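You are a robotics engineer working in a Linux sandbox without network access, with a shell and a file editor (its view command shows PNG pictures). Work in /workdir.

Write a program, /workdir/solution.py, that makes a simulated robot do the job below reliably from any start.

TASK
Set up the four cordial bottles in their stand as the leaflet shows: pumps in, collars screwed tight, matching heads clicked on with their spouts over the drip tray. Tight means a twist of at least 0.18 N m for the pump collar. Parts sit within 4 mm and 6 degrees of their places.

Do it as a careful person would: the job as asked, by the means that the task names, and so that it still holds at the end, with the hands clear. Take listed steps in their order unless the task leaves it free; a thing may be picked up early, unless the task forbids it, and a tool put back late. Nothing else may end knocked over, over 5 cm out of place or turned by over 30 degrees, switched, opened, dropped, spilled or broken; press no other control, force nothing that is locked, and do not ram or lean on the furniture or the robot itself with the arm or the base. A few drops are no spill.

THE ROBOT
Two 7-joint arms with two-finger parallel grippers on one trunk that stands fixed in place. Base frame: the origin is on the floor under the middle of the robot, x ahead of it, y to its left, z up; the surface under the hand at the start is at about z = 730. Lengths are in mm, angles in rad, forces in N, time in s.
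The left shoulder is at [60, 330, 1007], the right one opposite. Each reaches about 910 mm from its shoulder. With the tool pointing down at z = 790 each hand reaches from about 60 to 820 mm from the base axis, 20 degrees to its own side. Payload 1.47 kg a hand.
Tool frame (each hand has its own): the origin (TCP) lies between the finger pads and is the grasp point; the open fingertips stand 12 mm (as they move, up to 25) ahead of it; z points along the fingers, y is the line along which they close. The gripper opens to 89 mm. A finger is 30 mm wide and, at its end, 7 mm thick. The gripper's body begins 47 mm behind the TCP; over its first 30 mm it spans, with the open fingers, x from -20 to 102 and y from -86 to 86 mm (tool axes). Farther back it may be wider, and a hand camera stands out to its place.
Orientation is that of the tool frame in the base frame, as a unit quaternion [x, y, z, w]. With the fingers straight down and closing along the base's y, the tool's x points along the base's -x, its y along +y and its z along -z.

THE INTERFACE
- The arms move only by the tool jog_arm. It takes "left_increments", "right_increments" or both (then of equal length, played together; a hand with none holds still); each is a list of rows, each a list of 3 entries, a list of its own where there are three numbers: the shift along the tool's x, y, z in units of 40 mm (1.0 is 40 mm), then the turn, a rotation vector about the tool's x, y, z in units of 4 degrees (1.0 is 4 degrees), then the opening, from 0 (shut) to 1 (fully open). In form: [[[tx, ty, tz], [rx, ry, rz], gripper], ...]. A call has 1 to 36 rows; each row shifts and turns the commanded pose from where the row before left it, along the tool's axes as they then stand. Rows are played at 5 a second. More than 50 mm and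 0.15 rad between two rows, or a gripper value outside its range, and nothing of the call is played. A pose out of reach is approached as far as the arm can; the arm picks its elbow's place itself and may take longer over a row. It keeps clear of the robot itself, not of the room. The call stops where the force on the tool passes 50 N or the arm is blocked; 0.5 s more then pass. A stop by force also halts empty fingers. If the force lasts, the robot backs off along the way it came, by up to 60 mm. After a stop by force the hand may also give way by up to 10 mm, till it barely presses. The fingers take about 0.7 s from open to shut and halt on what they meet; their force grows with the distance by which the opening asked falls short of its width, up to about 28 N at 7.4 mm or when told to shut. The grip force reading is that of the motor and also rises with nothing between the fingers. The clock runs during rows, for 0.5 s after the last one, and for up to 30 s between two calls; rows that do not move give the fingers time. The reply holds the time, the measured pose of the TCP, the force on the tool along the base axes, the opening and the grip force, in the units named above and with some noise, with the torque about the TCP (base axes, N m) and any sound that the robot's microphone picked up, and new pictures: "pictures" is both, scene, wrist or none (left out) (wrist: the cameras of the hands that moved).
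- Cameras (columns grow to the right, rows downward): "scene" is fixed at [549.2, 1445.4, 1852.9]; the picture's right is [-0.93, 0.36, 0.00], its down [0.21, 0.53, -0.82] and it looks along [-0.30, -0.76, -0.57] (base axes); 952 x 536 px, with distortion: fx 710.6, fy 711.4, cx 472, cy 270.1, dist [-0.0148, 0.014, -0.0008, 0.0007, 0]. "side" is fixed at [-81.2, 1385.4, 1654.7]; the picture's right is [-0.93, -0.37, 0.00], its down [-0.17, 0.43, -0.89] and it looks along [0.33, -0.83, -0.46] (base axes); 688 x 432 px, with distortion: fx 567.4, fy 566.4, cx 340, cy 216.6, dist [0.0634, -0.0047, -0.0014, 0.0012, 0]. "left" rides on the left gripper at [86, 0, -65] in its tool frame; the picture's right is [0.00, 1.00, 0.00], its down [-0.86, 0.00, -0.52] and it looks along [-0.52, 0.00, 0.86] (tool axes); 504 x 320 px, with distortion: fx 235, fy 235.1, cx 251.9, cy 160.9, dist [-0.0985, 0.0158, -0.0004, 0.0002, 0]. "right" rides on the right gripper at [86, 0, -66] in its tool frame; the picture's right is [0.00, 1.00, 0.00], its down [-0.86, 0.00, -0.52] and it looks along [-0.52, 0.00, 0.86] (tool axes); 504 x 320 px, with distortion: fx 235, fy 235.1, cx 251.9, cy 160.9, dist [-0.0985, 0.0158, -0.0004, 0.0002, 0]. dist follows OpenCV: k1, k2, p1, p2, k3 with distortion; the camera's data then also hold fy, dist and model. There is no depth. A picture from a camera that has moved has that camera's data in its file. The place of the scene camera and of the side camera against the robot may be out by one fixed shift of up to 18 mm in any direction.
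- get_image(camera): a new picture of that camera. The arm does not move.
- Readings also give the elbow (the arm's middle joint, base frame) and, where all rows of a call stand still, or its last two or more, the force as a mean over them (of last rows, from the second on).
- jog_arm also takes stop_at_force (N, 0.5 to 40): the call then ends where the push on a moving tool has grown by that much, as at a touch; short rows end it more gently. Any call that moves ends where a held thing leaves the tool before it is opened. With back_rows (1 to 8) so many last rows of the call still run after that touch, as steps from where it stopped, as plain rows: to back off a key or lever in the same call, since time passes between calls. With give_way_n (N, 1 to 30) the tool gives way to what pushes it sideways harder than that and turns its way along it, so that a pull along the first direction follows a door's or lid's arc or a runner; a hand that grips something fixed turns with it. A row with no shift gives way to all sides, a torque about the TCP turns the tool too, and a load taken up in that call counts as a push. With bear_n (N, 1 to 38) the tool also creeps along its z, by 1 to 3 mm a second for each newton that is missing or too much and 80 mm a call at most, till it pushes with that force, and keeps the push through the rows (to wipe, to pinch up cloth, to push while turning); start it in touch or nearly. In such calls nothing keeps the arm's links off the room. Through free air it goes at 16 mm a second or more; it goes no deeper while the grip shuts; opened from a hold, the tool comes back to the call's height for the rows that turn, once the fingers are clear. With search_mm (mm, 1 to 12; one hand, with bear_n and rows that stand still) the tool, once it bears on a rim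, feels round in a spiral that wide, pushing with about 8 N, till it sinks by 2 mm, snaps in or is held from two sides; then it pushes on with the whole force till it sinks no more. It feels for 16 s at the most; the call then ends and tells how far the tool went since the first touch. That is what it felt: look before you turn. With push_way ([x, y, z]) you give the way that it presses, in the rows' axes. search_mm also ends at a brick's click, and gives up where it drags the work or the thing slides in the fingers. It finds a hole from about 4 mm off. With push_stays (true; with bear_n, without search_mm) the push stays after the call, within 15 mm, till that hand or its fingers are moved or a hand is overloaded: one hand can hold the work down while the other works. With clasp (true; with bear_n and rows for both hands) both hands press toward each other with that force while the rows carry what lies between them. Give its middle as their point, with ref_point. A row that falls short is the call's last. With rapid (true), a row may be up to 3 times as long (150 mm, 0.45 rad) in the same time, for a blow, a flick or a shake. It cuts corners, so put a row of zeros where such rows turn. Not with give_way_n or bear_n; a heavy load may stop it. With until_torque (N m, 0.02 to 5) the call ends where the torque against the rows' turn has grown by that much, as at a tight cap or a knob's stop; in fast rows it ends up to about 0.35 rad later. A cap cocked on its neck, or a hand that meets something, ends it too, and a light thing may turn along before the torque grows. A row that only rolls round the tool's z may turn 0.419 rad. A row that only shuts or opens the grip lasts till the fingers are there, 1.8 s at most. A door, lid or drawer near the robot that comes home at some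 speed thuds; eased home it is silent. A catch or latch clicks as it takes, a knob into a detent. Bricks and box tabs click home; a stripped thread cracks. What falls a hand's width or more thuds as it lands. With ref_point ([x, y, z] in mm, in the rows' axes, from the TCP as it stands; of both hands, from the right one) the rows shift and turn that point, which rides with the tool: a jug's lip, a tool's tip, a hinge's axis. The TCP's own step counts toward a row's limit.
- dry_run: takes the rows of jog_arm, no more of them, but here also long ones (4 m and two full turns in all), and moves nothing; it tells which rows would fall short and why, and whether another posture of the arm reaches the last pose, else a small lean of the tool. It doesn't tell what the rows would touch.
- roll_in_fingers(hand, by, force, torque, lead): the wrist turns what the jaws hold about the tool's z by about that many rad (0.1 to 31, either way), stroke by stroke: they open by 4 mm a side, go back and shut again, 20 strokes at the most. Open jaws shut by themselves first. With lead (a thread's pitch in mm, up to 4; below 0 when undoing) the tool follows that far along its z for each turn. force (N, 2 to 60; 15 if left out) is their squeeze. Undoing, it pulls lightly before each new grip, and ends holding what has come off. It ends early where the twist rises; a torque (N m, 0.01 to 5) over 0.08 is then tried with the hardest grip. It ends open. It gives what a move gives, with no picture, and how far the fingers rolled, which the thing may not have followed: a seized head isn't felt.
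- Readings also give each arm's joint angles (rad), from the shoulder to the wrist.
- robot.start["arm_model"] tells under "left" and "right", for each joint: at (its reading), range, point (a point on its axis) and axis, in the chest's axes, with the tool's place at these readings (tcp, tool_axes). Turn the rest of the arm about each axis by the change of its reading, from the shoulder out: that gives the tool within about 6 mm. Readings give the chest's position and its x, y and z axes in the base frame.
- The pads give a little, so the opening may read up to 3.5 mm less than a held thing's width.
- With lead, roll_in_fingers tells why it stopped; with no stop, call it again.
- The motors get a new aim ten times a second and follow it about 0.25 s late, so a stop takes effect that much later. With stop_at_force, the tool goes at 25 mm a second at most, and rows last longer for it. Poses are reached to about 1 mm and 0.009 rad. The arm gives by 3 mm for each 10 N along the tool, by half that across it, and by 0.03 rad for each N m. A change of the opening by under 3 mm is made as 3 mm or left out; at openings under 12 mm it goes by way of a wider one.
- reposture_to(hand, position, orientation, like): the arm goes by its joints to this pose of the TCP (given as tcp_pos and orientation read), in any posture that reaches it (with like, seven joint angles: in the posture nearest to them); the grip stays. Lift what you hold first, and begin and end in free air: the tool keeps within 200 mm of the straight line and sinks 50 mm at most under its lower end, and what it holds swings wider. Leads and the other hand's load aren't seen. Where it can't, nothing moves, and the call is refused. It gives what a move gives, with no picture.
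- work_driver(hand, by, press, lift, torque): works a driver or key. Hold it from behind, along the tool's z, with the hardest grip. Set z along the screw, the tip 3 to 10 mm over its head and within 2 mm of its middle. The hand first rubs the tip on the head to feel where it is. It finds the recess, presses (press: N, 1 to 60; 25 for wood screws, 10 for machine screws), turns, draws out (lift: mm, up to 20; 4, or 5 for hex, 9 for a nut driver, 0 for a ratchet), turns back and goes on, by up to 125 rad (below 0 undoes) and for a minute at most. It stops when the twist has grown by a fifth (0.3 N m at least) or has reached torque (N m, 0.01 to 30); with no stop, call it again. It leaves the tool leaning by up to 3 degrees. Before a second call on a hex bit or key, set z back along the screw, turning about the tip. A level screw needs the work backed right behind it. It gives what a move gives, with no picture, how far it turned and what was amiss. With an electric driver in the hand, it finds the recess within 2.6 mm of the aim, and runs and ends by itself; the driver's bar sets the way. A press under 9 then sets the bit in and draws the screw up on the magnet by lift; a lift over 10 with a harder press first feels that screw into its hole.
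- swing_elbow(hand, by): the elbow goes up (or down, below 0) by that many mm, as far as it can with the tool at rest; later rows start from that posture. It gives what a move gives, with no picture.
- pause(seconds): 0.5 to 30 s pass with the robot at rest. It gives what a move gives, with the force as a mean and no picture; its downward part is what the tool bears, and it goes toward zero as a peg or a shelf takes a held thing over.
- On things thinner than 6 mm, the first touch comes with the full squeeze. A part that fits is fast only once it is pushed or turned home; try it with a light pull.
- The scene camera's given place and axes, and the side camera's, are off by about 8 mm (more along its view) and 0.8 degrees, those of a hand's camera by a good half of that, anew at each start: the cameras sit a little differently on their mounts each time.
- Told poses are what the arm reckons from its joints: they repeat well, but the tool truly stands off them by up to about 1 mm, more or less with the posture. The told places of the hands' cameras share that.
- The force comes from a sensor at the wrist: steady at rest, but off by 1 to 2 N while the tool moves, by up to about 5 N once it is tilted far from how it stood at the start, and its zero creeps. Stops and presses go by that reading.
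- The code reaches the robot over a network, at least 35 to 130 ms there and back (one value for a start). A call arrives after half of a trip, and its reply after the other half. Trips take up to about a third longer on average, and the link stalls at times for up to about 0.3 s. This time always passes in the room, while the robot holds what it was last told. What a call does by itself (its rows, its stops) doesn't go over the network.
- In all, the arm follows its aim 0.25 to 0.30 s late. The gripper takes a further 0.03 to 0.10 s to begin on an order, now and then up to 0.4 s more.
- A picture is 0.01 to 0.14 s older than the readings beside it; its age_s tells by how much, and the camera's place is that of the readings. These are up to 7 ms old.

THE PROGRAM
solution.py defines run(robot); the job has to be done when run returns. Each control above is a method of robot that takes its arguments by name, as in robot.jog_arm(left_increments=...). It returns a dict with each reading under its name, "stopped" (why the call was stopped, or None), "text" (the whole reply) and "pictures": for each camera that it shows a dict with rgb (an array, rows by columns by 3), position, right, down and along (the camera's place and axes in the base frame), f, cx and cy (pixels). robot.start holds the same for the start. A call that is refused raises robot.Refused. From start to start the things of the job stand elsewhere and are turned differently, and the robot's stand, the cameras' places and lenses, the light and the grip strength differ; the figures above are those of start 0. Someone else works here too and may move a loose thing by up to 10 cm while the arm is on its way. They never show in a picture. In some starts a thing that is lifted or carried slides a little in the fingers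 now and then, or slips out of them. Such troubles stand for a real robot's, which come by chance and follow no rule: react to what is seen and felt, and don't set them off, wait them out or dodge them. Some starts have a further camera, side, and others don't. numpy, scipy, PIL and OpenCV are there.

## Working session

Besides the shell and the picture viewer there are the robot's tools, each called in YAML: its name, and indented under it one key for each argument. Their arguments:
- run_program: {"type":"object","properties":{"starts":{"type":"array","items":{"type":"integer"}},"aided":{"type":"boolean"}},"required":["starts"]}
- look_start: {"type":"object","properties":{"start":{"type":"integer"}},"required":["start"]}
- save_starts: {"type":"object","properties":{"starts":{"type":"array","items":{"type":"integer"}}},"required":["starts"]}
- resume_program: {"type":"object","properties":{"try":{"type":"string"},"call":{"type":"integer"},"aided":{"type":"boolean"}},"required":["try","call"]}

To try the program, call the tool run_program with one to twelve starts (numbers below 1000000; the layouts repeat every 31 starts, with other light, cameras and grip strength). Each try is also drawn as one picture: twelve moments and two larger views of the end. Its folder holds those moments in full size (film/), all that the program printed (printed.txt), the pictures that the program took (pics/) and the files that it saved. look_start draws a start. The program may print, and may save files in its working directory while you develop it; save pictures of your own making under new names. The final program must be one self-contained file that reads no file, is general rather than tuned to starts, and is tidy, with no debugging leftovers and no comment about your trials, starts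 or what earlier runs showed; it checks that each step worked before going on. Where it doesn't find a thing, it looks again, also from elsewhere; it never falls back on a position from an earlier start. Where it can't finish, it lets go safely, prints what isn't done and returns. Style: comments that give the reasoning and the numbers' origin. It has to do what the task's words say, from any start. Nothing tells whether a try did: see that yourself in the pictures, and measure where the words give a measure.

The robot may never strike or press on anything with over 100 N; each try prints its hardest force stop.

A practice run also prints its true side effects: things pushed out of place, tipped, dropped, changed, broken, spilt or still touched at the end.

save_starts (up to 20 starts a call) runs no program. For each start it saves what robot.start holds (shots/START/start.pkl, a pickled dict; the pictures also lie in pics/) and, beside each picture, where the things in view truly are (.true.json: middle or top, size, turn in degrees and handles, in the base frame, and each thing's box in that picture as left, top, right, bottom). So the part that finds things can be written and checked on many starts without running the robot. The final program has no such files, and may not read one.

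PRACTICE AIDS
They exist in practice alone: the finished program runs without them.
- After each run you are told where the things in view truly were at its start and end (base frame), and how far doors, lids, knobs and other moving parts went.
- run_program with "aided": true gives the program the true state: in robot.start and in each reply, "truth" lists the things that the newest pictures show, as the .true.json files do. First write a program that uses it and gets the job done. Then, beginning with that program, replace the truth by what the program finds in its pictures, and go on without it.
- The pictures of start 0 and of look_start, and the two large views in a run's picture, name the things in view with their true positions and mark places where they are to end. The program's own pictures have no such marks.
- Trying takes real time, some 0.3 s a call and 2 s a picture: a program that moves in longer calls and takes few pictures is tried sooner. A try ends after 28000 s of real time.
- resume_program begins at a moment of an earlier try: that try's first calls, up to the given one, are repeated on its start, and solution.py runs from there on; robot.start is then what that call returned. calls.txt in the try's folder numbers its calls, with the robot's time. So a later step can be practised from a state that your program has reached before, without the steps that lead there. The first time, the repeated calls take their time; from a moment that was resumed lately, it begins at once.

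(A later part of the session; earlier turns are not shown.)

```bash
cd /workdir && cat src/p3_arm.py
```

```text
# ---------------------------------------------------------------- the arms

OPEN, EMPTY = 89.0, 3.0     # the full opening, and less than the thinnest part's width
TOUCH = 6                   # N; the reading is off by up to 2 while the arm moves


class Mishap(Exception):
    """A step did not go as expected. After a new look round it can be tried again."""


class Refusal(Mishap):
    """The robot would not make a move."""


class Arm:
    def __init__(self, robot, readings, side):
        self.robot, self.readings, self.side = robot, readings, side
        model = robot.start["arm_model"][side]
        chest = shift(*readings["chest position"])
        chest[:3, :3] = np.transpose(readings["chest axes"])
        self.zero, self.limits = np.array(model["at"]), np.array(model["range"])
        self.pivots = apply(chest, np.array(model["point"]))
        self.axes = model["axis"] / norm(model["axis"])[:, None] @ chest[:3, :3].T
        self.tool = chest @ shift(*model["tcp"])
        self.tool[:3, :3] @= Rotation.from_matrix(np.transpose(model["tool_axes"])).as_matrix()
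        self.opening = OPEN                 # as last asked for
        self.load = self.grasp = None       # the held thing, and how it was taken
        self.hold = None                    # its pose in the tool frame
        self.mount = self.gain = None       # the camera's pose there, and its white balance

    @property
    def pose(self):
        pose = shift(*self.read("tcp_pos"))
        pose[:3, :3] = Rotation.from_quat(self.read("orientation")).as_matrix()
        return pose

    @property
    def width(self):
        return float(self.read("gripper_width"))

    def read(self, name):
        return np.array(self.readings[f"{self.side}_{name}"])

    def call(self, control, **arguments):
        try:
            reply = getattr(self.robot, control)(**arguments)
        except self.robot.Refused as refusal:
            raise Refusal(f"the {self.side} arm refused a move: {refusal}") from refusal
        self.readings.update(reply)
        if self.load and (self.width < EMPTY or "left the tool" in (reply["stopped"] or "")):
            lost, self.load.pose, self.load = self.load.name, None, None
            raise Mishap(f"the {lost} has slipped out of the fingers")
        if self.load:
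            self.load.pose = self.pose @ self.hold
        return reply

    def jog(self, pose, pace=0.1, **options):
        """A straight line, turning by `pace` rad a row at most. It is reckoned from the measured
        pose, so a move that goes on the way the last one went also takes out the joints' slack."""
        move = to_step(inv(self.pose) @ pose)
        count = int(max(norm(move[:3]) / 20, norm(move[3:]) / pace)) + 1
        step, twist = move[:3] / count, move[3:] / count
        rows = [[(Rotation.from_rotvec(-twist * done).apply(step) / 40).tolist(),
                 (np.degrees(twist) / 4).tolist(), self.opening / OPEN] for done in range(count)]
        return self.call("jog_arm", **{f"{self.side}_increments": rows}, **options)

    def grip(self, opening):
        self.opening = min(float(opening), OPEN)
        self.jog(self.pose)

    def swing(self, pose, joints, splits=3):
        """Go by the joints. The robot refuses a swing that tips a load on the way;
        its two halves tip it less, and a short piece can be jogged."""
        try:
            reply = self.call("reposture_to", hand=self.side, position=pose[:3, 3].tolist(),
                              orientation=Rotation.from_matrix(pose[:3, :3]).as_quat().tolist(),
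                              like=joints.tolist()) if splits >= 0 else self.jog(pose)
        except Refusal:
            if splits < 0:
                raise
            middle = (self.read("joint angles") + joints) / 2
            self.swing(self.forward(middle[None])[0][0], middle, splits - 1)
            return self.swing(pose, joints, splits - 1)
        if reply["stopped"]:
            raise Mishap(f"the {self.side} arm was stopped on its way: {reply['stopped']}")

    def snapshot(self):
        """A picture, and the hand as it stood then."""
        return self.jog(self.pose, pictures="wrist")["pictures"][self.side], self.hand()

    def hand(self):
        return Thing("hand", hand_shape(round(self.width)), pose=self.pose)

    def forward(self, joints):
        """For rows of joint angles the tool's pose, and each joint's point and axis."""
        pose, pivots, axes = np.tile(np.eye(4), (len(joints), 1, 1)), [], []
        for angle, pivot, axis in zip((joints - self.zero).T[..., None, None], self.pivots, self.axes):
            pivots.append(apply(pose, pivot[None])[:, 0])
            axes.append(pose[:, :3, :3] @ axis)
            twist = np.zeros((4, 4))
            twist[:3] = np.c_[np.cross(np.eye(3), axis), np.cross(pivot, axis)]
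            pose = pose @ (np.eye(4) + np.sin(angle) * twist + (1 - np.cos(angle)) * (twist @ twist))
        return pose @ self.tool, np.stack(pivots, 1), np.stack(axes, 1)

    def solve(self, poses, margin=1.0):
        """Joint angles for the poses, and which are in reach with a margin for corrections.
        The third joint stays at zero: that keeps the elbow high and away from the trunk."""
        poses = np.array(poses)
        joints = np.tile([0, 0.1, 0, 1.5, 0, 1.2, 0.0], (len(poses), 1))
        wanted = poses[:, :3, 3] - 200 * poses[:, :3, 2] - self.pivots[0]
        now = self.forward(joints[:1])[0][0, :3, 3] - self.pivots[0]
        joints[:, 0] = (np.arctan2(wanted[:, 1], wanted[:, 0]) - np.arctan2(now[1], now[0])) * self.axes[0, 2]
        free = [0, 1, 3, 4, 5]
        for _ in range(16):
            tool, pivots, axes = self.forward(joints)
            slope = np.dstack([np.cross(axes, tool[:, None, :3, 3] - pivots) / 300,
                               np.cross(axes, tool[:, None, :3, 2])])[:, free]
            miss = np.hstack([(poses - tool)[:, :3, 3] / 300, (poses - tool)[:, :3, 2]])
            step = np.linalg.solve(slope @ np.swapaxes(slope, 1, 2) + 1e-3 * np.eye(5), slope @ miss[..., None])
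            joints[:, free] += np.clip(step[..., 0], -0.3, 0.3)
        joints[:, 6] = np.arctan2((np.cross(tool[:, :3, 0], poses[:, :3, 0]) * axes[:, 6]).sum(1),
                                  (tool[:, :3, 0] * poses[:, :3, 0]).sum(1))
        stretch = norm(pivots[:, 5] - pivots[:, 0])
        slack = norm(pivots[:, 3] - pivots[:, 0]) + norm(pivots[:, 5] - pivots[:, 3]) - stretch
        spare = np.minimum(joints - self.limits[:, 0], self.limits[:, 1] - joints).min(1)
        # Neither at a joint's end, nor stretched out straight, nor folded against the robot.
        return joints, (norm(miss) < 1e-3) & (spare > 0.15 * margin) & (slack > 8 * margin) \
            & (stretch > 215 + 15 * margin) & (pivots[:, 5, 0] > 170 + 20 * margin)


# ---------------------------------------------------------------- the scene

COLOURS = ("teal", "green", "red", "yellow")    # the leaflet's order: mint, lime, cherry, lemon
# Things agree with their pictures by 0.35 to 0.7, in glare or shadow by 0.25. The best
# look-alike on the whole table stays under 0.25, the best at a given place under 0.15.
SEEN, FAINT, THERE = 0.28, 0.22, 0.19


def tool_at(x, y, z, yaw, lean=0.0):
    """A tool pose; with a lean above zero the fingers point away from the camera's side."""
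    return shift(x, y, z) @ turn("z", yaw) @ turn("y", -lean) @ DOWN


# Poses above everything on the table that show all of it in reach, from three sides.
LOOKOUTS = {"left": [(400, 120, 1080, 0, -10), (500, 230, 1070, 270), (480, 200, 1080, 90),
                     (400, 420, 1090, 345, -10)],
            "right": [(480, -130, 1060, 270), (480, -180, 1060, 90), (480, -450, 1050, 90),
                      (540, -330, 1050, 30, -10), (400, -420, 1070, 15, -12)]}


class Scene:
    """What is known of the table, and moving and looking about in it."""

    def __init__(self, robot):
        readings = dict(robot.start)
        self.arms = [Arm(robot, readings, side) for side in ("left", "right")]
        self.stand, self.rack = Thing("stand", STAND, "brown"), Thing("pump rack", RACK, "edge")
        self.bottles = {c: Thing(f"{c} bottle", BOTTLE, c) for c in COLOURS}
        self.pumps = [Thing("pump", PUMP, "white") for _ in COLOURS]
        self.collars = [Thing("collar", COLLAR, "black") for _ in COLOURS]
        self.heads = {c: Thing(f"{c} head", HEAD, c) for c in COLOURS}
        self.leaflet = Thing("leaflet", LEAFLET, "white")
        self.things = [self.stand, self.rack, self.leaflet,
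                       *self.bottles.values(), *self.pumps, *self.heads.values(), *self.collars]

    def other_arm(self, arm):
        return self.arms[arm is self.arms[0]]

    def holder(self, thing):
        return next((arm for arm in self.arms if arm.load is thing), None)

    def known(self, *but):
        return [thing for thing in self.things if thing.pose is not None and thing not in but]

    def riders(self, thing):
        return [rider for rider in self.known() if rider.base is thing]

    def move(self, thing, pose):
        """Note a thing's new pose; what sits on it goes along."""
        for rider in self.riders(thing):
            rider.pose = pose @ inv(thing.pose) @ rider.pose
        thing.pose = pose

    # ---- keeping clear

    def obstacles(self, arm):
        return self.known(arm.load) + [self.other_arm(arm).hand()]

    @staticmethod
    def gaps(points, obstacles, far=40.0):
        """For each row of points, its least distance to the obstacles, up to `far`."""
        flat = points.reshape(-1, 3)
        least, low, high = np.full(len(flat), far), flat.min(0) - far, flat.max(0) + far
        for thing in obstacles:
            corners = apply(thing.pose, thing.shape.points)
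            if (corners.min(0) < high).all() and (corners.max(0) > low).all():
                local = apply(inv(thing.pose), flat)
                near = ((local > thing.shape.low - far) & (local < thing.shape.high + far)).all(1)
                least[near] = np.minimum(least[near], thing.shape.gap(local[near]))
        return least.reshape(points.shape[:-1]).min(-1)

    def clearance(self, arm, joints, width, obstacles):
        """The room round the hand and the forearm (55 thick from its middle) in these
        postures. The mats' height is known well, so the fingertips may come closer to it.
        Far to the side of the things there may be a wall."""
        tool, pivots, _ = arm.forward(joints)
        hand = apply(tool, hand_shape(round(width)).skin)
        forearm = np.hstack([np.linspace(pivots[:, 3], pivots[:, 5], 8, axis=1), pivots[:, 5:],
                             apply(tool, np.array([(0, 0, -200), (0, 0, -245)]))])
        sides = [-350, 350] + [thing.middle[1] for thing in self.known()]
        return np.min([self.gaps(hand, obstacles), 4 * (hand[..., 2].min(1) - MAT - 2),
                       self.gaps(forearm, obstacles, 95.0) - 55, forearm[..., 2].min(1) - MAT - 55,
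                       forearm[..., 1].min(1) - min(sides) + 150, max(sides) + 150 - forearm[..., 1].max(1)], 0)

    def room(self, arm, joints):
        """The room round the arm as it is now, and round its load."""
        obstacles = self.obstacles(arm)
        room = self.clearance(arm, joints, arm.width, obstacles)
        if arm.load:
            load = apply(arm.forward(joints)[0] @ arm.hold, arm.load.shape.skin)
            room = np.min([room, self.gaps(load, obstacles), load[..., 2].min(1) - MAT], 0)
        return room

    @staticmethod
    def hidden(point, eyes, obstacles):
        return np.max([thing.nearness(point, eyes, 3) for thing in obstacles], 0) > 1

    def peril(self, points):
        """How bad it would be to lose a load with these points. It bounces about as far as it
        falls, and the table's edge is some 290 before the rack."""
        height, inside = points[..., 2].min(-1) - TABLE, points[..., 0].mean(-1) - self.rack.pose[0, 3] + 290
        return ramp(height, 70, 200) + 6 * ramp(inside / np.maximum(height, 80), 1, -0.3)

    def route(self, arm, target, cramped):
        """Postures to swing through, if any. Swings keep a berth, except near the two ends. An empty
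        hand keeps high, above things that may have been moved; a load is kept low and over the table."""
        poses, berth = [target], 22 if arm.load and not cramped else 15
        if arm.load:
            climb = arm.load.at(target @ arm.hold).lowest - arm.load.lowest
            poses += [shift(*share * (arm.pose - target)[:2, 3]) @ shift(x, 0, z) @ target
                      for share in (0.1, 0.4, 0.7) for x in (-110, 0, 110) for z in (0, 12 - climb)]
        for end in (arm.pose, target):
            inward = (arm.pivots[0] - end[:3, 3]) * (1, 1, 0)
            poses += [raised(raised(end, back, inward / norm(inward)), rise) for back in (0, 60, 130)
                      for rise in np.unique(np.clip(1100 - end[2, 3], 0, (60, 100, 130, 170, 220)))]
            if cramped:
                poses += [raised(end, far, -end[:3, 2]) for far in (30, 80)]
                poses += [shift(*aside) @ end for far, rise in ((30, 30), (70, 10), (70, 70))
                          for aside in ring(far, rise)[::4]]
        joints, reached = arm.solve(poses, 0.3)
        if not reached[0]:
            raise Mishap(f"a pose is out of the {arm.side} arm's reach")
        nodes = np.vstack([arm.read("joint angles"), joints[reached]])
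        load = apply(arm.hold, arm.load.shape.points[::20]) if arm.load else np.zeros((0, 3))
        marks = np.vstack([load, hand_shape(round(arm.width)).points[::40]])

        def trail(a, b, count):
            return apply(arm.forward(np.linspace(nodes[a], nodes[b], count))[0], marks)

        def cost(a, b):
            points = trail(a, b, 9)
            steps = np.diff(points, axis=0)
            if arm.load:
                risk, run = self.peril(points[:, :len(load)]), steps[:, :len(load)]
            else:
                risk, run = ramp(points[..., 2].min(1), 930, 860), steps[..., :2]
            return 40 + 30 * abs(nodes[a] - nodes[b]).max() + norm(steps).mean(1).sum() \
                + 1.5 * norm(run).mean(1) @ (risk[1:] + risk[:-1])

        def free(a, b):
            length = norm(np.diff(trail(a, b, 9), axis=0)).max(1).sum()
            gone = np.linspace(0, length, int(length / 12) + 3)
            needed = np.minimum(berth, np.minimum(spare[a] + 0.1 * gone, spare[b] + 0.1 * gone[::-1]))
            return (self.room(arm, np.linspace(nodes[a], nodes[b], len(gone))) > needed).all()

        spare = np.r_[np.minimum(self.room(arm, nodes[:2]) - 3, 6), np.full(len(nodes), 7 if cramped else berth)]
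        queue, closed = [(0.0, [0])], set()
        while queue:
            spent, path = heapq.heappop(queue)
            if path[-1] in closed or len(path) > 1 and not free(*path[-2:]):
                continue
            if path[-1] == 1:
                return list(nodes[path])
            closed.add(path[-1])
            for node in set(range(len(nodes))) - closed:
                heapq.heappush(queue, (spent + cost(path[-1], node), path + [node]))
        return []

    def travel(self, arm, target):
        """On a wide swing the robot may choose another posture than the one that was checked.
        So the swings are cut short, and the way is planned anew if that happens all the same."""
        for _ in range(4):
            path = self.route(arm, target, False) or self.route(arm, target, True)
            if not path:
                break
            steps = np.vstack([np.linspace(a, b, int(abs(a - b)[1:6].max() / 0.8) + 2)[1:]
                               for a, b in itertools.pairwise(path)])
            for pose, joints in zip(arm.forward(steps)[0], steps[:-1]):
                arm.swing(pose, joints)
                if abs(arm.read("joint angles") - joints).max() > 0.5:
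                    break
            else:
                return arm.swing(target, steps[-1])
        arm.jog(raised(arm.pose, 30), stop_at_force=TOUCH)      # higher up it may find one next time
        raise Mishap(f"the {arm.side} arm has no free way")

    def park(self, arm):
        """Wait at the last lookout, on the arm's own side."""
        home = tool_at(*LOOKOUTS[arm.side][-1])
        if norm(arm.pose[:3, 3] - home[:3, 3]) > 10:
            self.travel(arm, home)

    # ---- looking

    def view(self, arm, pressed=False):
        """A new view. What the hand holds is checked in it, and then masked out."""
        picture, hand = arm.snapshot()
        view = View(picture, hand.pose @ arm.mount, [hand], arm.gain)
        if arm.load:
            self.check_hold(arm, view, pressed)
            view = View(picture, view.pose, [hand, arm.load], arm.gain)
        return view

    def check_hold(self, arm, view, pressed):
        """Between flat pads a part mostly stays as it is. It may also slide, mostly down or out, and
        swivel once it has been `pressed` on something. The less likely the change, the clearer the
        picture has to be. Level edges count as much as upright ones, since only they show a slide."""
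        part, (ahead, across, out) = arm.load, arm.pose[:3, :3].T
        frame, others = part.pose @ arm.grasp.frame, self.obstacles(arm)
        cases = [(doubt, (1, 0.2, 0, 0, 0, 0.02), pose)
                 for doubt, pose in zip((0, 0.05), (part.pose, *spun(part, [view], 40)))]
        slides = [(0, far * way) for far in np.arange(3, 8 + part.radius / 3, 2.5)
                  for way in [out] + [across[2] * across - UP] * int(out[2] > -0.99)]
        slides += [(0.006 * far, -far * out) for far in (3, 6, 9)]
        slides += [(0.01 * abs(far), far * ahead) for far in (3, -3, 6, -6)]
        cases += [(0.035 + doubt, (0.7, 0.2, 0.7, 0, 0, 0.02), shift(*by) @ part.pose) for doubt, by in slides]
        cases += [(0.15, (2, 0.2, 2, 0, 0.1, 0.1), raised(frame, far, out) @ turn("y", swivel) @ inv(arm.grasp.frame))
                  for far in (0, -5) for swivel in (0, -12, 12) if pressed]
        best, score = part, 0.24
        for doubt, sigma, pose in cases:
            guess = fitted(part.at(pose), [view], frame, sigma, others, 4 * max(sigma[0], 1))
            edges = Edges(guess, view, others, 2)
            if len(ways := edges.normals ** 2):
                if (merit := np.mean(edges.match(np.eye(4), 0.8)[1] @ ways / (ways.sum(0) + 10)) - doubt) > score:
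                    best, score = guess, merit
        dev_hold(arm, view, part, best, others)  #DEV
        part.pose, arm.hold = best.pose, inv(arm.pose) @ best.pose

    def look_at(self, arm, point, like, apart, pressed):
        """A view of a point of the things `apart`, with the hand turned as nearly as it can be like
        the given pose. The stand may have been moved, so a small part stays above all that is in it."""
        turns = [shift(*-like[:3, 3]) @ like]
        turns += [tool_at(0, 0, 0, yaw, lean) for yaw in range(0, 360, 30) for lean in (0, -30)]
        options = list(itertools.product(turns, range(140, 400, 30)))
        poses = np.array([shift(*point) @ turned_by @ shift(*-(arm.mount @ (0, -0.2 * far, far, 1))[:3])
                          for turned_by, far in options])
        joints, reached = arm.solve(poses)
        eyes = (poses @ arm.mount)[:, :3, 3]
        cost = np.array([far + 100 * norm(to_step(inv(like) @ turned_by)[3:]) for turned_by, far in options])
        cost += 300 * (self.hidden(point, eyes, self.known(arm.load, *apart)) | (eyes[:, 2] < point[2] + 100))
        load, below = apply(poses @ arm.hold, arm.load.shape.points), self.riders(self.stand) * (arm.load.shape is not BOTTLE)
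        floor = max([TABLE + POCKET_RIM + 24] + [2 * thing.middle[2] - thing.lowest + 3 for thing in below])
        cost += np.where(load[..., 2].min(1) < floor, 350, 50 * self.peril(load))
        cost[~reached | (self.room(arm, joints) < 15)] = np.inf
        if cost.min() == np.inf:
            raise Mishap(f"the {arm.side} hand finds no place to look from")
        self.travel(arm, poses[cost.argmin()])
        return self.view(arm, pressed)

    def tour(self, arm):
        """Views from the arm's lookouts. The first tour also calibrates the camera,
        for which the fingers are shown at several openings."""
        shots, widths = [], []
        for lookout, opening in zip(LOOKOUTS[arm.side], (20, 50, OPEN, OPEN, OPEN)):
            self.travel(arm, tool_at(*lookout))
            if not arm.load:
                arm.grip(opening)
            picture, hand = arm.snapshot()
            shots.append((picture, [hand, arm.load.at(arm.load.pose)] if arm.load else [hand]))
            widths.append(arm.width)

        def views():
            return [View(picture, near[0].pose @ arm.mount, near, arm.gain) for picture, near in shots]

        if arm.mount is None:
            camera = shift(*picture["position"])
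            camera[:3, :3] = Rotation.from_matrix(
                np.transpose([picture[axis] for axis in ("right", "down", "along")])).as_matrix()
            arm.mount = inv(hand.pose) @ camera
            arm.gain = white_balance(views())
            arm.mount = calibrate([View(shot[0], arm.mount, [], arm.gain) for shot in shots], widths, arm.mount)
        return views()

    def look_further(self, views):
        """Views from four more places, chosen to show what the things have hidden of the table."""
        points = np.insert(GRID[15:160:6, 35:-40:6], 2, MAT + 10, -1).reshape(-1, 3)

        def shown(camera, points):      # in the picture, ahead of the fingers and not far off
            x, y, z = apply(inv(camera), points).T
            return (abs(x) < 0.9 * z) & (-0.6 * z < y) & (y < 0) & (z < 520) \
                & ~self.hidden(camera[:3, 3], points, self.known())

        count, more = np.sum([shown(view.pose, points) for view in views], 0), []
        points, count = points[count < 2], count[count < 2]
        for arm in self.arms:
            poses = np.array([tool_at(x, arm.pivots[0, 1] + y, 1040, yaw, -10) for x in (380, 520, 660)
                              for y in (-200, 0, 200) for yaw in range(0, 360, 60)])
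            joints, reached = arm.solve(poses)
            poses = poses[reached & (self.room(arm, joints) > 30)]
            shows = np.array([shown(pose @ arm.mount, points) for pose in poses])
            for _ in range(min(len(poses), 2)):
                best = np.argmax(shows @ 0.3 ** count * np.random.uniform(0.5, 1, len(poses)))  # anew each time
                count += shows[best]
                self.travel(arm, poses[best])
                more.append(self.view(arm))
            self.park(arm)
        return more

    def survey(self):
        """Look over the whole table, check each thing's place and search for the missing."""
        first = self.stand.pose is None
        self.park(self.arms[1])
        tours = {arm: self.tour(arm) for arm in self.arms}
        views = sum(tours.values(), [])
        for things in [self.things[:2], self.things[:2], self.things] if first else []:
            self.take_stock(things, views)
            for arm, tour in tours.items() if self.known(self.leaflet) else ():
                arm.mount = true_up(tour, self.known(self.leaflet), arm.mount)
        self.take_stock(self.things, views)
        if len(self.known()) < len(self.things):
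            views += self.look_further(views)
            self.take_stock(self.things, views, FAINT)      # a close look comes before any grasp
        return views

    def take_stock(self, things, views, least=SEEN):
        self.check_places(things, views)
        for thing in things:
            if thing.pose is None:
                self.find(thing, views, least)

    def check_places(self, things, views):
        for thing in things:
            loose = thing.base is not self.stand and not self.holder(thing)
            if thing.pose is not None and loose and not self.refit(thing, views, close=False):
                if len(RESTS[thing.shape]) > 1:
                    thing.pose = thing.base = None
                elif not self.find(thing, views) and thing is self.stand:
                    raise Mishap("the stand is not to be seen")

    def appraise(self, thing, start, views, close):
        """Fit a thing and what sits on it, from the pose `start` on; gives (agreement, pose).
        Close views come from one side only, so they must be clear to change how a part lies."""
        riders = self.riders(thing)
        others = self.known(thing, *riders, *(arm.load for arm in self.arms))

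        def group(pose):
            return [thing.at(pose)] + [rider.at(pose @ inv(thing.pose) @ rider.pose) for rider in riders]

        def slid(sigma, reach, pose=start):
            sights = [(view, group(pose)) for view in views]
            return fit(sights, shift(*thing.at(pose).middle), sigma, others, reach) @ pose

        def judged(measure, pose):
            moved = group(pose)
            return measure(moved, views, others + moved)

        if thing.base:      # it has a mm or two of play
            cases = [(doubt, slid((1.5, 1.5, 0, 0, 0, 0.03), 4, pose))
                     for doubt, pose in zip((0, 0.06), (start, *spun(thing, views)))]
        elif len(RESTS[thing.shape]) == 1:      # a wide search can slip along a thing whose ends don't show
            cases = [(doubt, slid((10, 10, 0, 0, 0, 0.1), reach)) for doubt, reach in ((0, 2), (0.02, 8), (0.06, 20))]
        else:               # close up, glare can bleach out a colour; a collar's two ends look much the same
            cases = [(doubt, slid((15, 15, 0, 0, 0, 0.3), reach)) for doubt, reach in ((0, 8), (0.03, 2)) if close]
            settled = settle(thing.at(start), views, others)
            cases.append((0.1, settled.pose))
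            if close and thing.shape is COLLAR:
                upset = thing.at(start @ shift(z=COLLAR.high[2]) @ turn("y", 180))
                cases.append((0.06, settle(upset, views, others).pose))
            if start is thing.pose and max(judged(matched, pose) for _, pose in cases) < 0.5:
                # A shadow may have drawn the fit aside, so it is also begun from all round.
                cases += [(0.14, settle(thing.at(shift(*aside) @ start), views, others, 8 if close else 2).pose)
                          for aside in ring(5, 0)[::5]]
            level, tipped = levelled(settled)
            if tipped > 1:
                cases += [(0.12, slid((15, 15, 0, 0, 0, 0.3), 8, raised(level.pose, z - level.lowest)))
                          for z in (TABLE, MAT)]
            # A mat's edge tips nothing by over 20 degrees.
            cases = [(doubt + 0.12 * (levelled(thing.at(pose))[1] > 22), pose) for doubt, pose in cases]
        _, pose = max(cases, key=lambda case: len(cases) > 1 and judged(matched, case[1]) - case[0])
        if close: dev_fit("refit", thing, thing.at(pose), judged(agreement, pose), views, others)  #DEV
        return judged(agreement, pose), pose

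    def refit(self, thing, views, close=True):
        """Correct a thing's pose, if the views bear out that it is about there."""
        score, pose = self.appraise(thing, thing.pose, views, close)
        if there := score > (THERE if close else SEEN):
            self.move(thing, pose)
        return there

    def find(self, thing, views, least=SEEN):
        """Search the rack, then the table and, for what may have fallen, the stand."""
        riders = self.riders(thing)
        others = self.known(thing, *riders)
        twins = [other.middle for other in others if other.shape is thing.shape]

        def best(found):
            return max(((score, pose) for score, pose in found
                        if all(norm(thing.at(pose).middle - twin) > 22 for twin in twins)),
                       key=lambda item: item[0], default=(0, shift()))

        score, pose = best([])
        if thing.shape is PUMP and self.rack.pose is not None:
            slots = [thing.at(self.rack.pose @ shift(x, 0, 8)) for x in SLOT_X]
            if (found := best((agreement(slot, views, others), slot.pose) for slot in slots))[0] > SEEN:
                (score, pose), thing.base = found, self.rack
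        wanted = 4 if thing.shape is COLLAR else 1
        doubt = 0.1 * (thing.shape is PUMP)     # a mat's edge can pass for a lying pump
        for lifts in ([0], [TRAY - 3, POCKET_RIM - 3]) if len(RESTS[thing.shape]) > 1 else ([0],):
            if score <= SEEN:
                starts = [start for lift in lifts for start in search(thing, riders, views, others, wanted, lift)]
                found = (self.appraise(thing, start, views, False) for start in starts)
                score, pose = best([(score, pose)] + [(merit - doubt, place) for merit, place in found])
        if score > least:
            self.move(thing, pose)
        return score > least
```

```bash
cd /workdir && cat src/p4_hands.py
```

```text
# ---------------------------------------------------------------- grasping

# The tool's pose in the part's frame; `frame` has y across the pads and z along the part.
Grasp = collections.namedtuple("Grasp", "cost width pose frame by_foot")
# The tool's pose on a part, and the direction that it comes from and leaves in.
Stance = collections.namedtuple("Stance", "cost arm grasp tool way", defaults=[None] * 4)
NO_STANCE = Stance(np.inf)

# Bands that the pads can take: frame, width, lower and upper end, turns of the hand.
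# Parts that lie the wrong way up are taken by the foot, which leaves their top to the other hand.
FOOT = turn("y", 180)
BANDS = {BOTTLE: [(shift(), 52, 85, 114, [0]), (shift(), 52, 62, 91, [0])],
         PUMP: [(shift(), 15, 127, 142, [0]), (FOOT, 16.6, -117, -88, [0])],
         COLLAR: [(shift(), 35.6, 5, 19, [0]), (FOOT, 35.6, -8, 0, [0])],
         HEAD: [(shift(), 25.6, 11, 25, range(10, 360, 20)), (FOOT, 21.5, -7, 0, range(0, 360, 30))],
         STAND: [(shift(y=POCKET_Y), 16, 40, 56, [90, 270]),        # the wall between two pockets, or an end
                 *((shift(x, POCKET_Y), 79, 30, 56, [0, 180]) for x in (-130, 130))],
         RACK: [(shift(), 30, 112, 130, [0])]}
ALIKE = {BOTTLE: 90, PUMP: 20, COLLAR: 15, HEAD: 360, STAND: 360, RACK: 180}    # turns that change nothing
DEPTH = {BOTTLE: 40, PUMP: 122, COLLAR: 48, HEAD: 11}       # from first overlap to the seat
GAPE = 16           # how much wider than a part the fingers open
HOVER = 65


def cheapest(stances):
    return min(stances, key=lambda stance: stance.cost, default=NO_STANCE)


@functools.lru_cache(None)
def grasps(shape):
    """Ways to hold a shape, plainest first. The hand may lean about the line that it closes
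    along, or stand back; the pads' lowest corner never passes the band's lower end."""
    found = []
    for rank, (origin, width, low, high, spins) in enumerate(BANDS[shape]):
        by_foot, half = origin is FOOT, (high - low) / 2
        for spin, lean, back in itertools.product(spins, (0, -15, 15, -30, 30, -45, -60, -75, -90),
                                                  (0,) if by_foot else (0, 3, 6)):
            sine, cosine = np.sin(np.radians(lean)), np.cos(np.radians(lean))
            x = (14.6 - half) * sine        # a pad is 29.2 wide and ends 1.4 short of the tip
            height = low + max(half, half * cosine + (14.6 - abs(x)) * abs(sine))
            frame = origin @ shift(z=height) @ turn("z", spin)
            pose = frame @ tool_at(0, 0, 0, 0, lean) @ shift(-x, 0, 1.4 + half - back - tip_of(width))
            cost = max(lean / 3, -lean / 5) + 1.5 * back + 6 * rank + (shape is HEAD) * (spin % 180 - 90) ** 2 / 150
            in_pockets = shape is STAND and rank == 0       # which its model leaves out
            if in_pockets or hand_shape(round(width + 4)).gap(apply(inv(pose), shape.skin)).min() > 1:
                found.append(Grasp(cost, width, pose, frame, by_foot))
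    return sorted(found, key=lambda grasp: grasp.cost)


class Hands(Scene):
    """Taking things, and bringing them into a hold that suits the place they go to."""

    def __init__(self, robot):
        super().__init__(robot)
        self.spots = []     # where parts have stood level, so that another can be set there
        self.failed = []    # tool poses at which a grasp came to nothing; others are preferred

    def stance(self, arm, grasp, part, pose, rise=HOVER, slanted=False, obstacles=None):
        """The best way to have the hand on a part at that pose, with a straight way of
        `rise` to it: from above or, if it may be `slanted`, along the fingers."""
        if obstacles is None:
            obstacles = self.known(part)
        tools = [pose @ turn("z", spin) @ grasp.pose for spin in range(0, 360, ALIKE[part.shape])]
        options = [(tool, UP) for tool in tools if tool[2, 2] < 0.1]
        options += [(tool, -tool[:3, 2]) for tool in tools if slanted and -0.99 < tool[2, 2] < 0.1]
        if not options:
            return NO_STANCE
        poses = np.array([[raised(tool, h, way) for h in np.linspace(0, rise, 5)] for tool, way in options])
        joints, reached = arm.solve(poses.reshape(-1, 4, 4))
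        joints = joints.reshape(-1, 5, 7)
        usable = np.flatnonzero(reached.reshape(-1, 5).all(1) & (np.ptp(joints[..., 6], axis=1) < 1))
        room = np.full(len(options), 12.0)
        for level in range(5):
            if len(usable):
                room[usable] = np.minimum(
                    room[usable], self.clearance(arm, joints[usable, level], min(grasp.width + GAPE, OPEN), obstacles))
                usable = usable[room[usable] > 2.5]
        top = part.at(pose).middle + 0.4 * part.shape.high[2] * max(pose[2, 2], 0) * UP
        cost = (12 - room) ** 2 / 6 + 0.3 * abs(joints[:, 0, 6]) \
            + 10 * self.hidden(top, (poses[:, 3] @ arm.mount)[:, :3, 3], obstacles)
        for tool in self.failed:
            cost += 8 * ramp(norm((poses[:, 0] - tool) @ (40, 0, -40, 1)), 40, 0)
        return cheapest(Stance(cost[i], arm, grasp, *options[i]) for i in usable)

    def placing(self, arm, grasp, part, goal):
        return NO_STANCE if grasp.by_foot else self.stance(arm, grasp, part, goal, DEPTH[part.shape] + 25)

    def plan(self, part, pose, goal=None, detours=True, limit=np.inf):
        """How to take a part at that pose so that it gets to the goal most simply: straight
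        there, or else by way of the table or of the other hand."""
        best = Stance(limit)
        seated = pose[2, 3] > MAT + 4 and tilt_of(pose) < 10
        rise = max(HOVER, seated * (DEPTH.get(part.shape, 0) + 15))
        for grasp, arm in itertools.product(grasps(part.shape), self.arms):
            if grasp.cost + 60 * grasp.by_foot >= best.cost:
                continue
            stance = self.stance(arm, grasp, part, pose, rise, not seated)
            cost = grasp.cost + stance.cost
            if goal is not None and cost < best.cost:
                detour = 60 if grasp.by_foot else 20 if grasp.pose[2, 2] < -0.4 else np.inf
                cost += min(self.placing(arm, grasp, part, goal).cost, detour if detours else np.inf)
            if cost < best.cost:
                best = stance._replace(cost=cost)
        return best if best.arm else NO_STANCE

    def review(self, part, views):
        """Correct a loose part's pose from close views. It may have been moved between them, so
        the newest one has to bear it out by itself as well. But glare can hide it close up:
        if a look round has found it again just where it was missed, it is there."""
        if part.base:
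            self.refit(part.base, views)
        before, group, others = part.middle, [part] + self.riders(part), self.known(*(arm.load for arm in self.arms))
        missed = not self.refit(part, views) or norm(part.middle - before) > 8 \
            or agreement(group, views[-1:], others) < agreement(group, views, others) / 2
        if missed and norm(part.missed_at - before) > 5:
            part.missed_at = before
            raise Mishap(f"the {part.name} is not where it was")

    def take(self, part, stance, review):
        """Close the fingers on a part, looking twice on the way. False if the part
        turns out to lie so differently that the grasp has to be chosen anew."""
        _, arm, grasp, tool, way = stance
        planned, views = part.pose, []
        on_part = inv(planned) @ tool
        self.failed.append(tool)
        arm.grip(grasp.width + GAPE)
        self.travel(arm, raised(tool, HOVER, way))
        for height in (28, 0):
            views.append(self.view(arm))
            review(part, views)
            aim = part.pose @ on_part
            if norm(to_step(inv(tool) @ aim) * (1, 1, 1, 70, 70, 40)) > 8:
                arm.jog(raised(tool, HOVER, way))
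                return False
            arm.jog(raised(aim, height, way), stop_at_force=TOUCH)
            if norm((arm.pose - raised(aim, height, way))[:3, 3]) > 3.5:
                arm.jog(raised(tool, HOVER, way))
                raise Mishap(f"the fingers met something on their way to the {part.name}")
        arm.grip(0)
        if abs(arm.width - grasp.width) > 3:
            arm.grip(0)         # the fingers start late now and then
        if abs(arm.width - grasp.width) > 3:
            arm.grip(max(arm.width, grasp.width) + GAPE)
            arm.jog(raised(aim, HOVER, way))
            raise Mishap(f"the fingers did not close on the {part.name}")
        # The pads have centred and squared the part; in the other ways it is as last seen.
        arm.hold = from_step(to_step(inv(arm.pose) @ aim) * (1, 0, 1, 0, 1, 0)) @ inv(grasp.pose)
        arm.load, arm.grasp, part.base = part, grasp, None
        self.failed.pop()
        return True

    @staticmethod
    def let_go(arm, way=UP):
        """Open and draw back till the fingers are clear of the part; a bottle's top is up to 80 above them."""
        bottle, arm.load = arm.load and arm.load.shape is BOTTLE, None
        arm.grip(arm.grasp.width + GAPE)
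        arm.jog(raised(arm.pose, 90 if bottle else 40, way))

    def slide(self, thing, goal):
        """Draw the stand, or the rack with its mat, a little way along the table."""
        for _ in range(3):
            around = self.known(thing, *self.riders(thing))
            stances = (self.stance(arm, grasp, thing, thing.pose) for grasp in grasps(thing.shape)
                       for arm in self.arms if self.stance(arm, grasp, thing, goal, obstacles=around).arm)
            stance = cheapest(itertools.islice((stance for stance in stances if stance.arm), 4))
            if stance.arm:
                self.park(self.other_arm(stance.arm))
                if self.take(thing, stance, self.review):
                    stance.arm.load = None      # it is never lifted
                    stance.arm.jog(goal @ inv(thing.pose) @ stance.arm.pose, stop_at_force=20)
                    self.let_go(stance.arm)
                    self.move(thing, goal)
                    self.survey()
                    return

    def pick(self, part, goal):
        for _ in range(4):
            stance = self.plan(part, part.pose, goal)
            if not stance.arm:
                break
            arm = stance.arm
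            self.park(self.other_arm(arm))
            if self.take(part, stance, self.review):
                part.lay, tool, width = part.pose, arm.pose, arm.width
                seated = part.pose[2, 3] > MAT + 4 and tilt_of(part.pose) < 10
                if abs(part.pose[2, :3]).max() > 0.999 and part.lowest < MAT + 2:
                    self.spots.append(np.r_[(part.pose @ (0, 0, part.shape.high[2] / 2, 1))[:2], part.lowest])
                if arm.jog(raised(arm.pose, max(HOVER, seated * (DEPTH[part.shape] + 15)), stance.way))["stopped"]:
                    raise Mishap(f"lifting the {part.name} failed")
                if abs(arm.width - width) > 1 and not seated:       # it hangs by an edge: back down with it
                    arm.jog(tool, stop_at_force=TOUCH / 2)
                    self.let_go(arm, stance.way)
                    raise Mishap(f"the {part.name} has slid in the fingers")
                self.view(arm)
                return
        raise Mishap(f"no hand can get at the {part.name}")

    def set_down(self, arm, goal, more=()):
        """Stand the held part on a free spot, or a pump in the rack, or leave it at one of
        `more` poses, so that it can go to the goal from there."""
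        part, best = arm.load, NO_STANCE
        if part.shape is PUMP and self.rack.pose is not None:
            base, rise, poses = self.rack, DEPTH[PUMP] + 25, [self.rack.pose @ shift(x, 0, 8) for x in SLOT_X]
        else:
            base, rise, poses = None, HOVER, [shift(*spot) @ turn("z", yaw_of(self.stand.pose) + yaw)
                                              for spot in self.spots for yaw in range(0, ALIKE[part.shape], 45)]
        poses = [pose for pose in poses if self.gaps(apply(pose, part.shape.skin)[None], self.known(part, base)) > 20]
        for pose in [*poses, *more]:
            if best.cost > 4:
                stance = self.stance(arm, arm.grasp, part, pose, rise)
                if stance.cost < best.cost:
                    onward = min(self.plan(part, pose, goal, False, min(best.cost - stance.cost, 20)).cost, 50)
                    best = cheapest([best, stance._replace(cost=stance.cost + onward)])
        if not best.arm:
            raise Mishap(f"there is no place to set the {part.name} down")
        self.park(self.other_arm(arm))
        self.travel(arm, raised(best.tool, rise))
        self.view(arm)
        tool = best.tool @ inv(arm.grasp.pose) @ inv(arm.hold)
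        arm.jog(raised(tool, rise - 20))
        arm.jog(raised(tool, -8), stop_at_force=TOUCH / 2)
        if arm.pose[2, 3] > tool[2, 3] + 15:
            arm.jog(raised(tool, rise))
            raise Mishap(f"something is in the way of setting the {part.name} down")
        self.let_go(arm)
        part.pose, part.base = best.tool @ inv(arm.grasp.pose), base

    def hand_over(self, giver, goal):
        """Hold the part out level between the two arms, for the other hand to take its top."""
        part, taker, best, offer = giver.load, self.other_arm(giver), NO_STANCE, None
        toward = turn("x", -90 if giver.side == "right" else 90)
        poses = np.array([shift(x, 0, 1040) @ toward @ turn("z", roll) @ inv(giver.hold)
                          for x in (420, 500) for roll in range(0, 360, 30)])
        joints, reached = giver.solve(poses)
        for tool in poses[reached & (self.room(giver, joints) > 15)]:
            obstacles = self.known(part) + [giver.hand().at(tool)]
            for grasp in grasps(part.shape):
                if grasp.cost < min(best.cost, 10) and grasp.pose[2, 2] < -0.99:
                    stance = self.stance(taker, grasp, part, tool @ giver.hold, HOVER, True, obstacles)
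                    if grasp.cost + stance.cost < best.cost:
                        best, offer = stance._replace(cost=grasp.cost + stance.cost), tool
        if not best.arm:
            raise Mishap(f"the hands cannot pass the {part.name}")

        def review(part, views):
            others = self.known(part) + [giver.hand()]
            seen = fitted(part, views, shift(*part.middle), [2] * 3 + [0.02] * 3, others)
            dev_fit("offer", part, seen, [agreement(seen, views, others)], views, others)  #DEV
            part.pose = seen.pose

        self.park(taker)
        self.travel(giver, offer)
        self.view(giver)
        if self.take(part, best._replace(way=-best.tool[:3, 2]), review):
            self.let_go(giver, -giver.pose[:3, 2])
            self.park(giver)
            self.view(taker)

    def fetch(self, part, goal):
        """Get a part into a hand that can set it at the goal, and give the stance for that."""
        for _ in range(8):
            arm = self.holder(part)
            if arm is None:
                self.pick(part, goal)
            elif arm.grasp.by_foot:
                self.hand_over(arm, goal)
            else:
                stance = self.placing(arm, arm.grasp._replace(pose=inv(arm.hold)), part, goal)
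                if stance.arm:
                    return stance
                self.set_down(arm, goal)
        raise Mishap(f"the {part.name} could not be got into a good hold")
```

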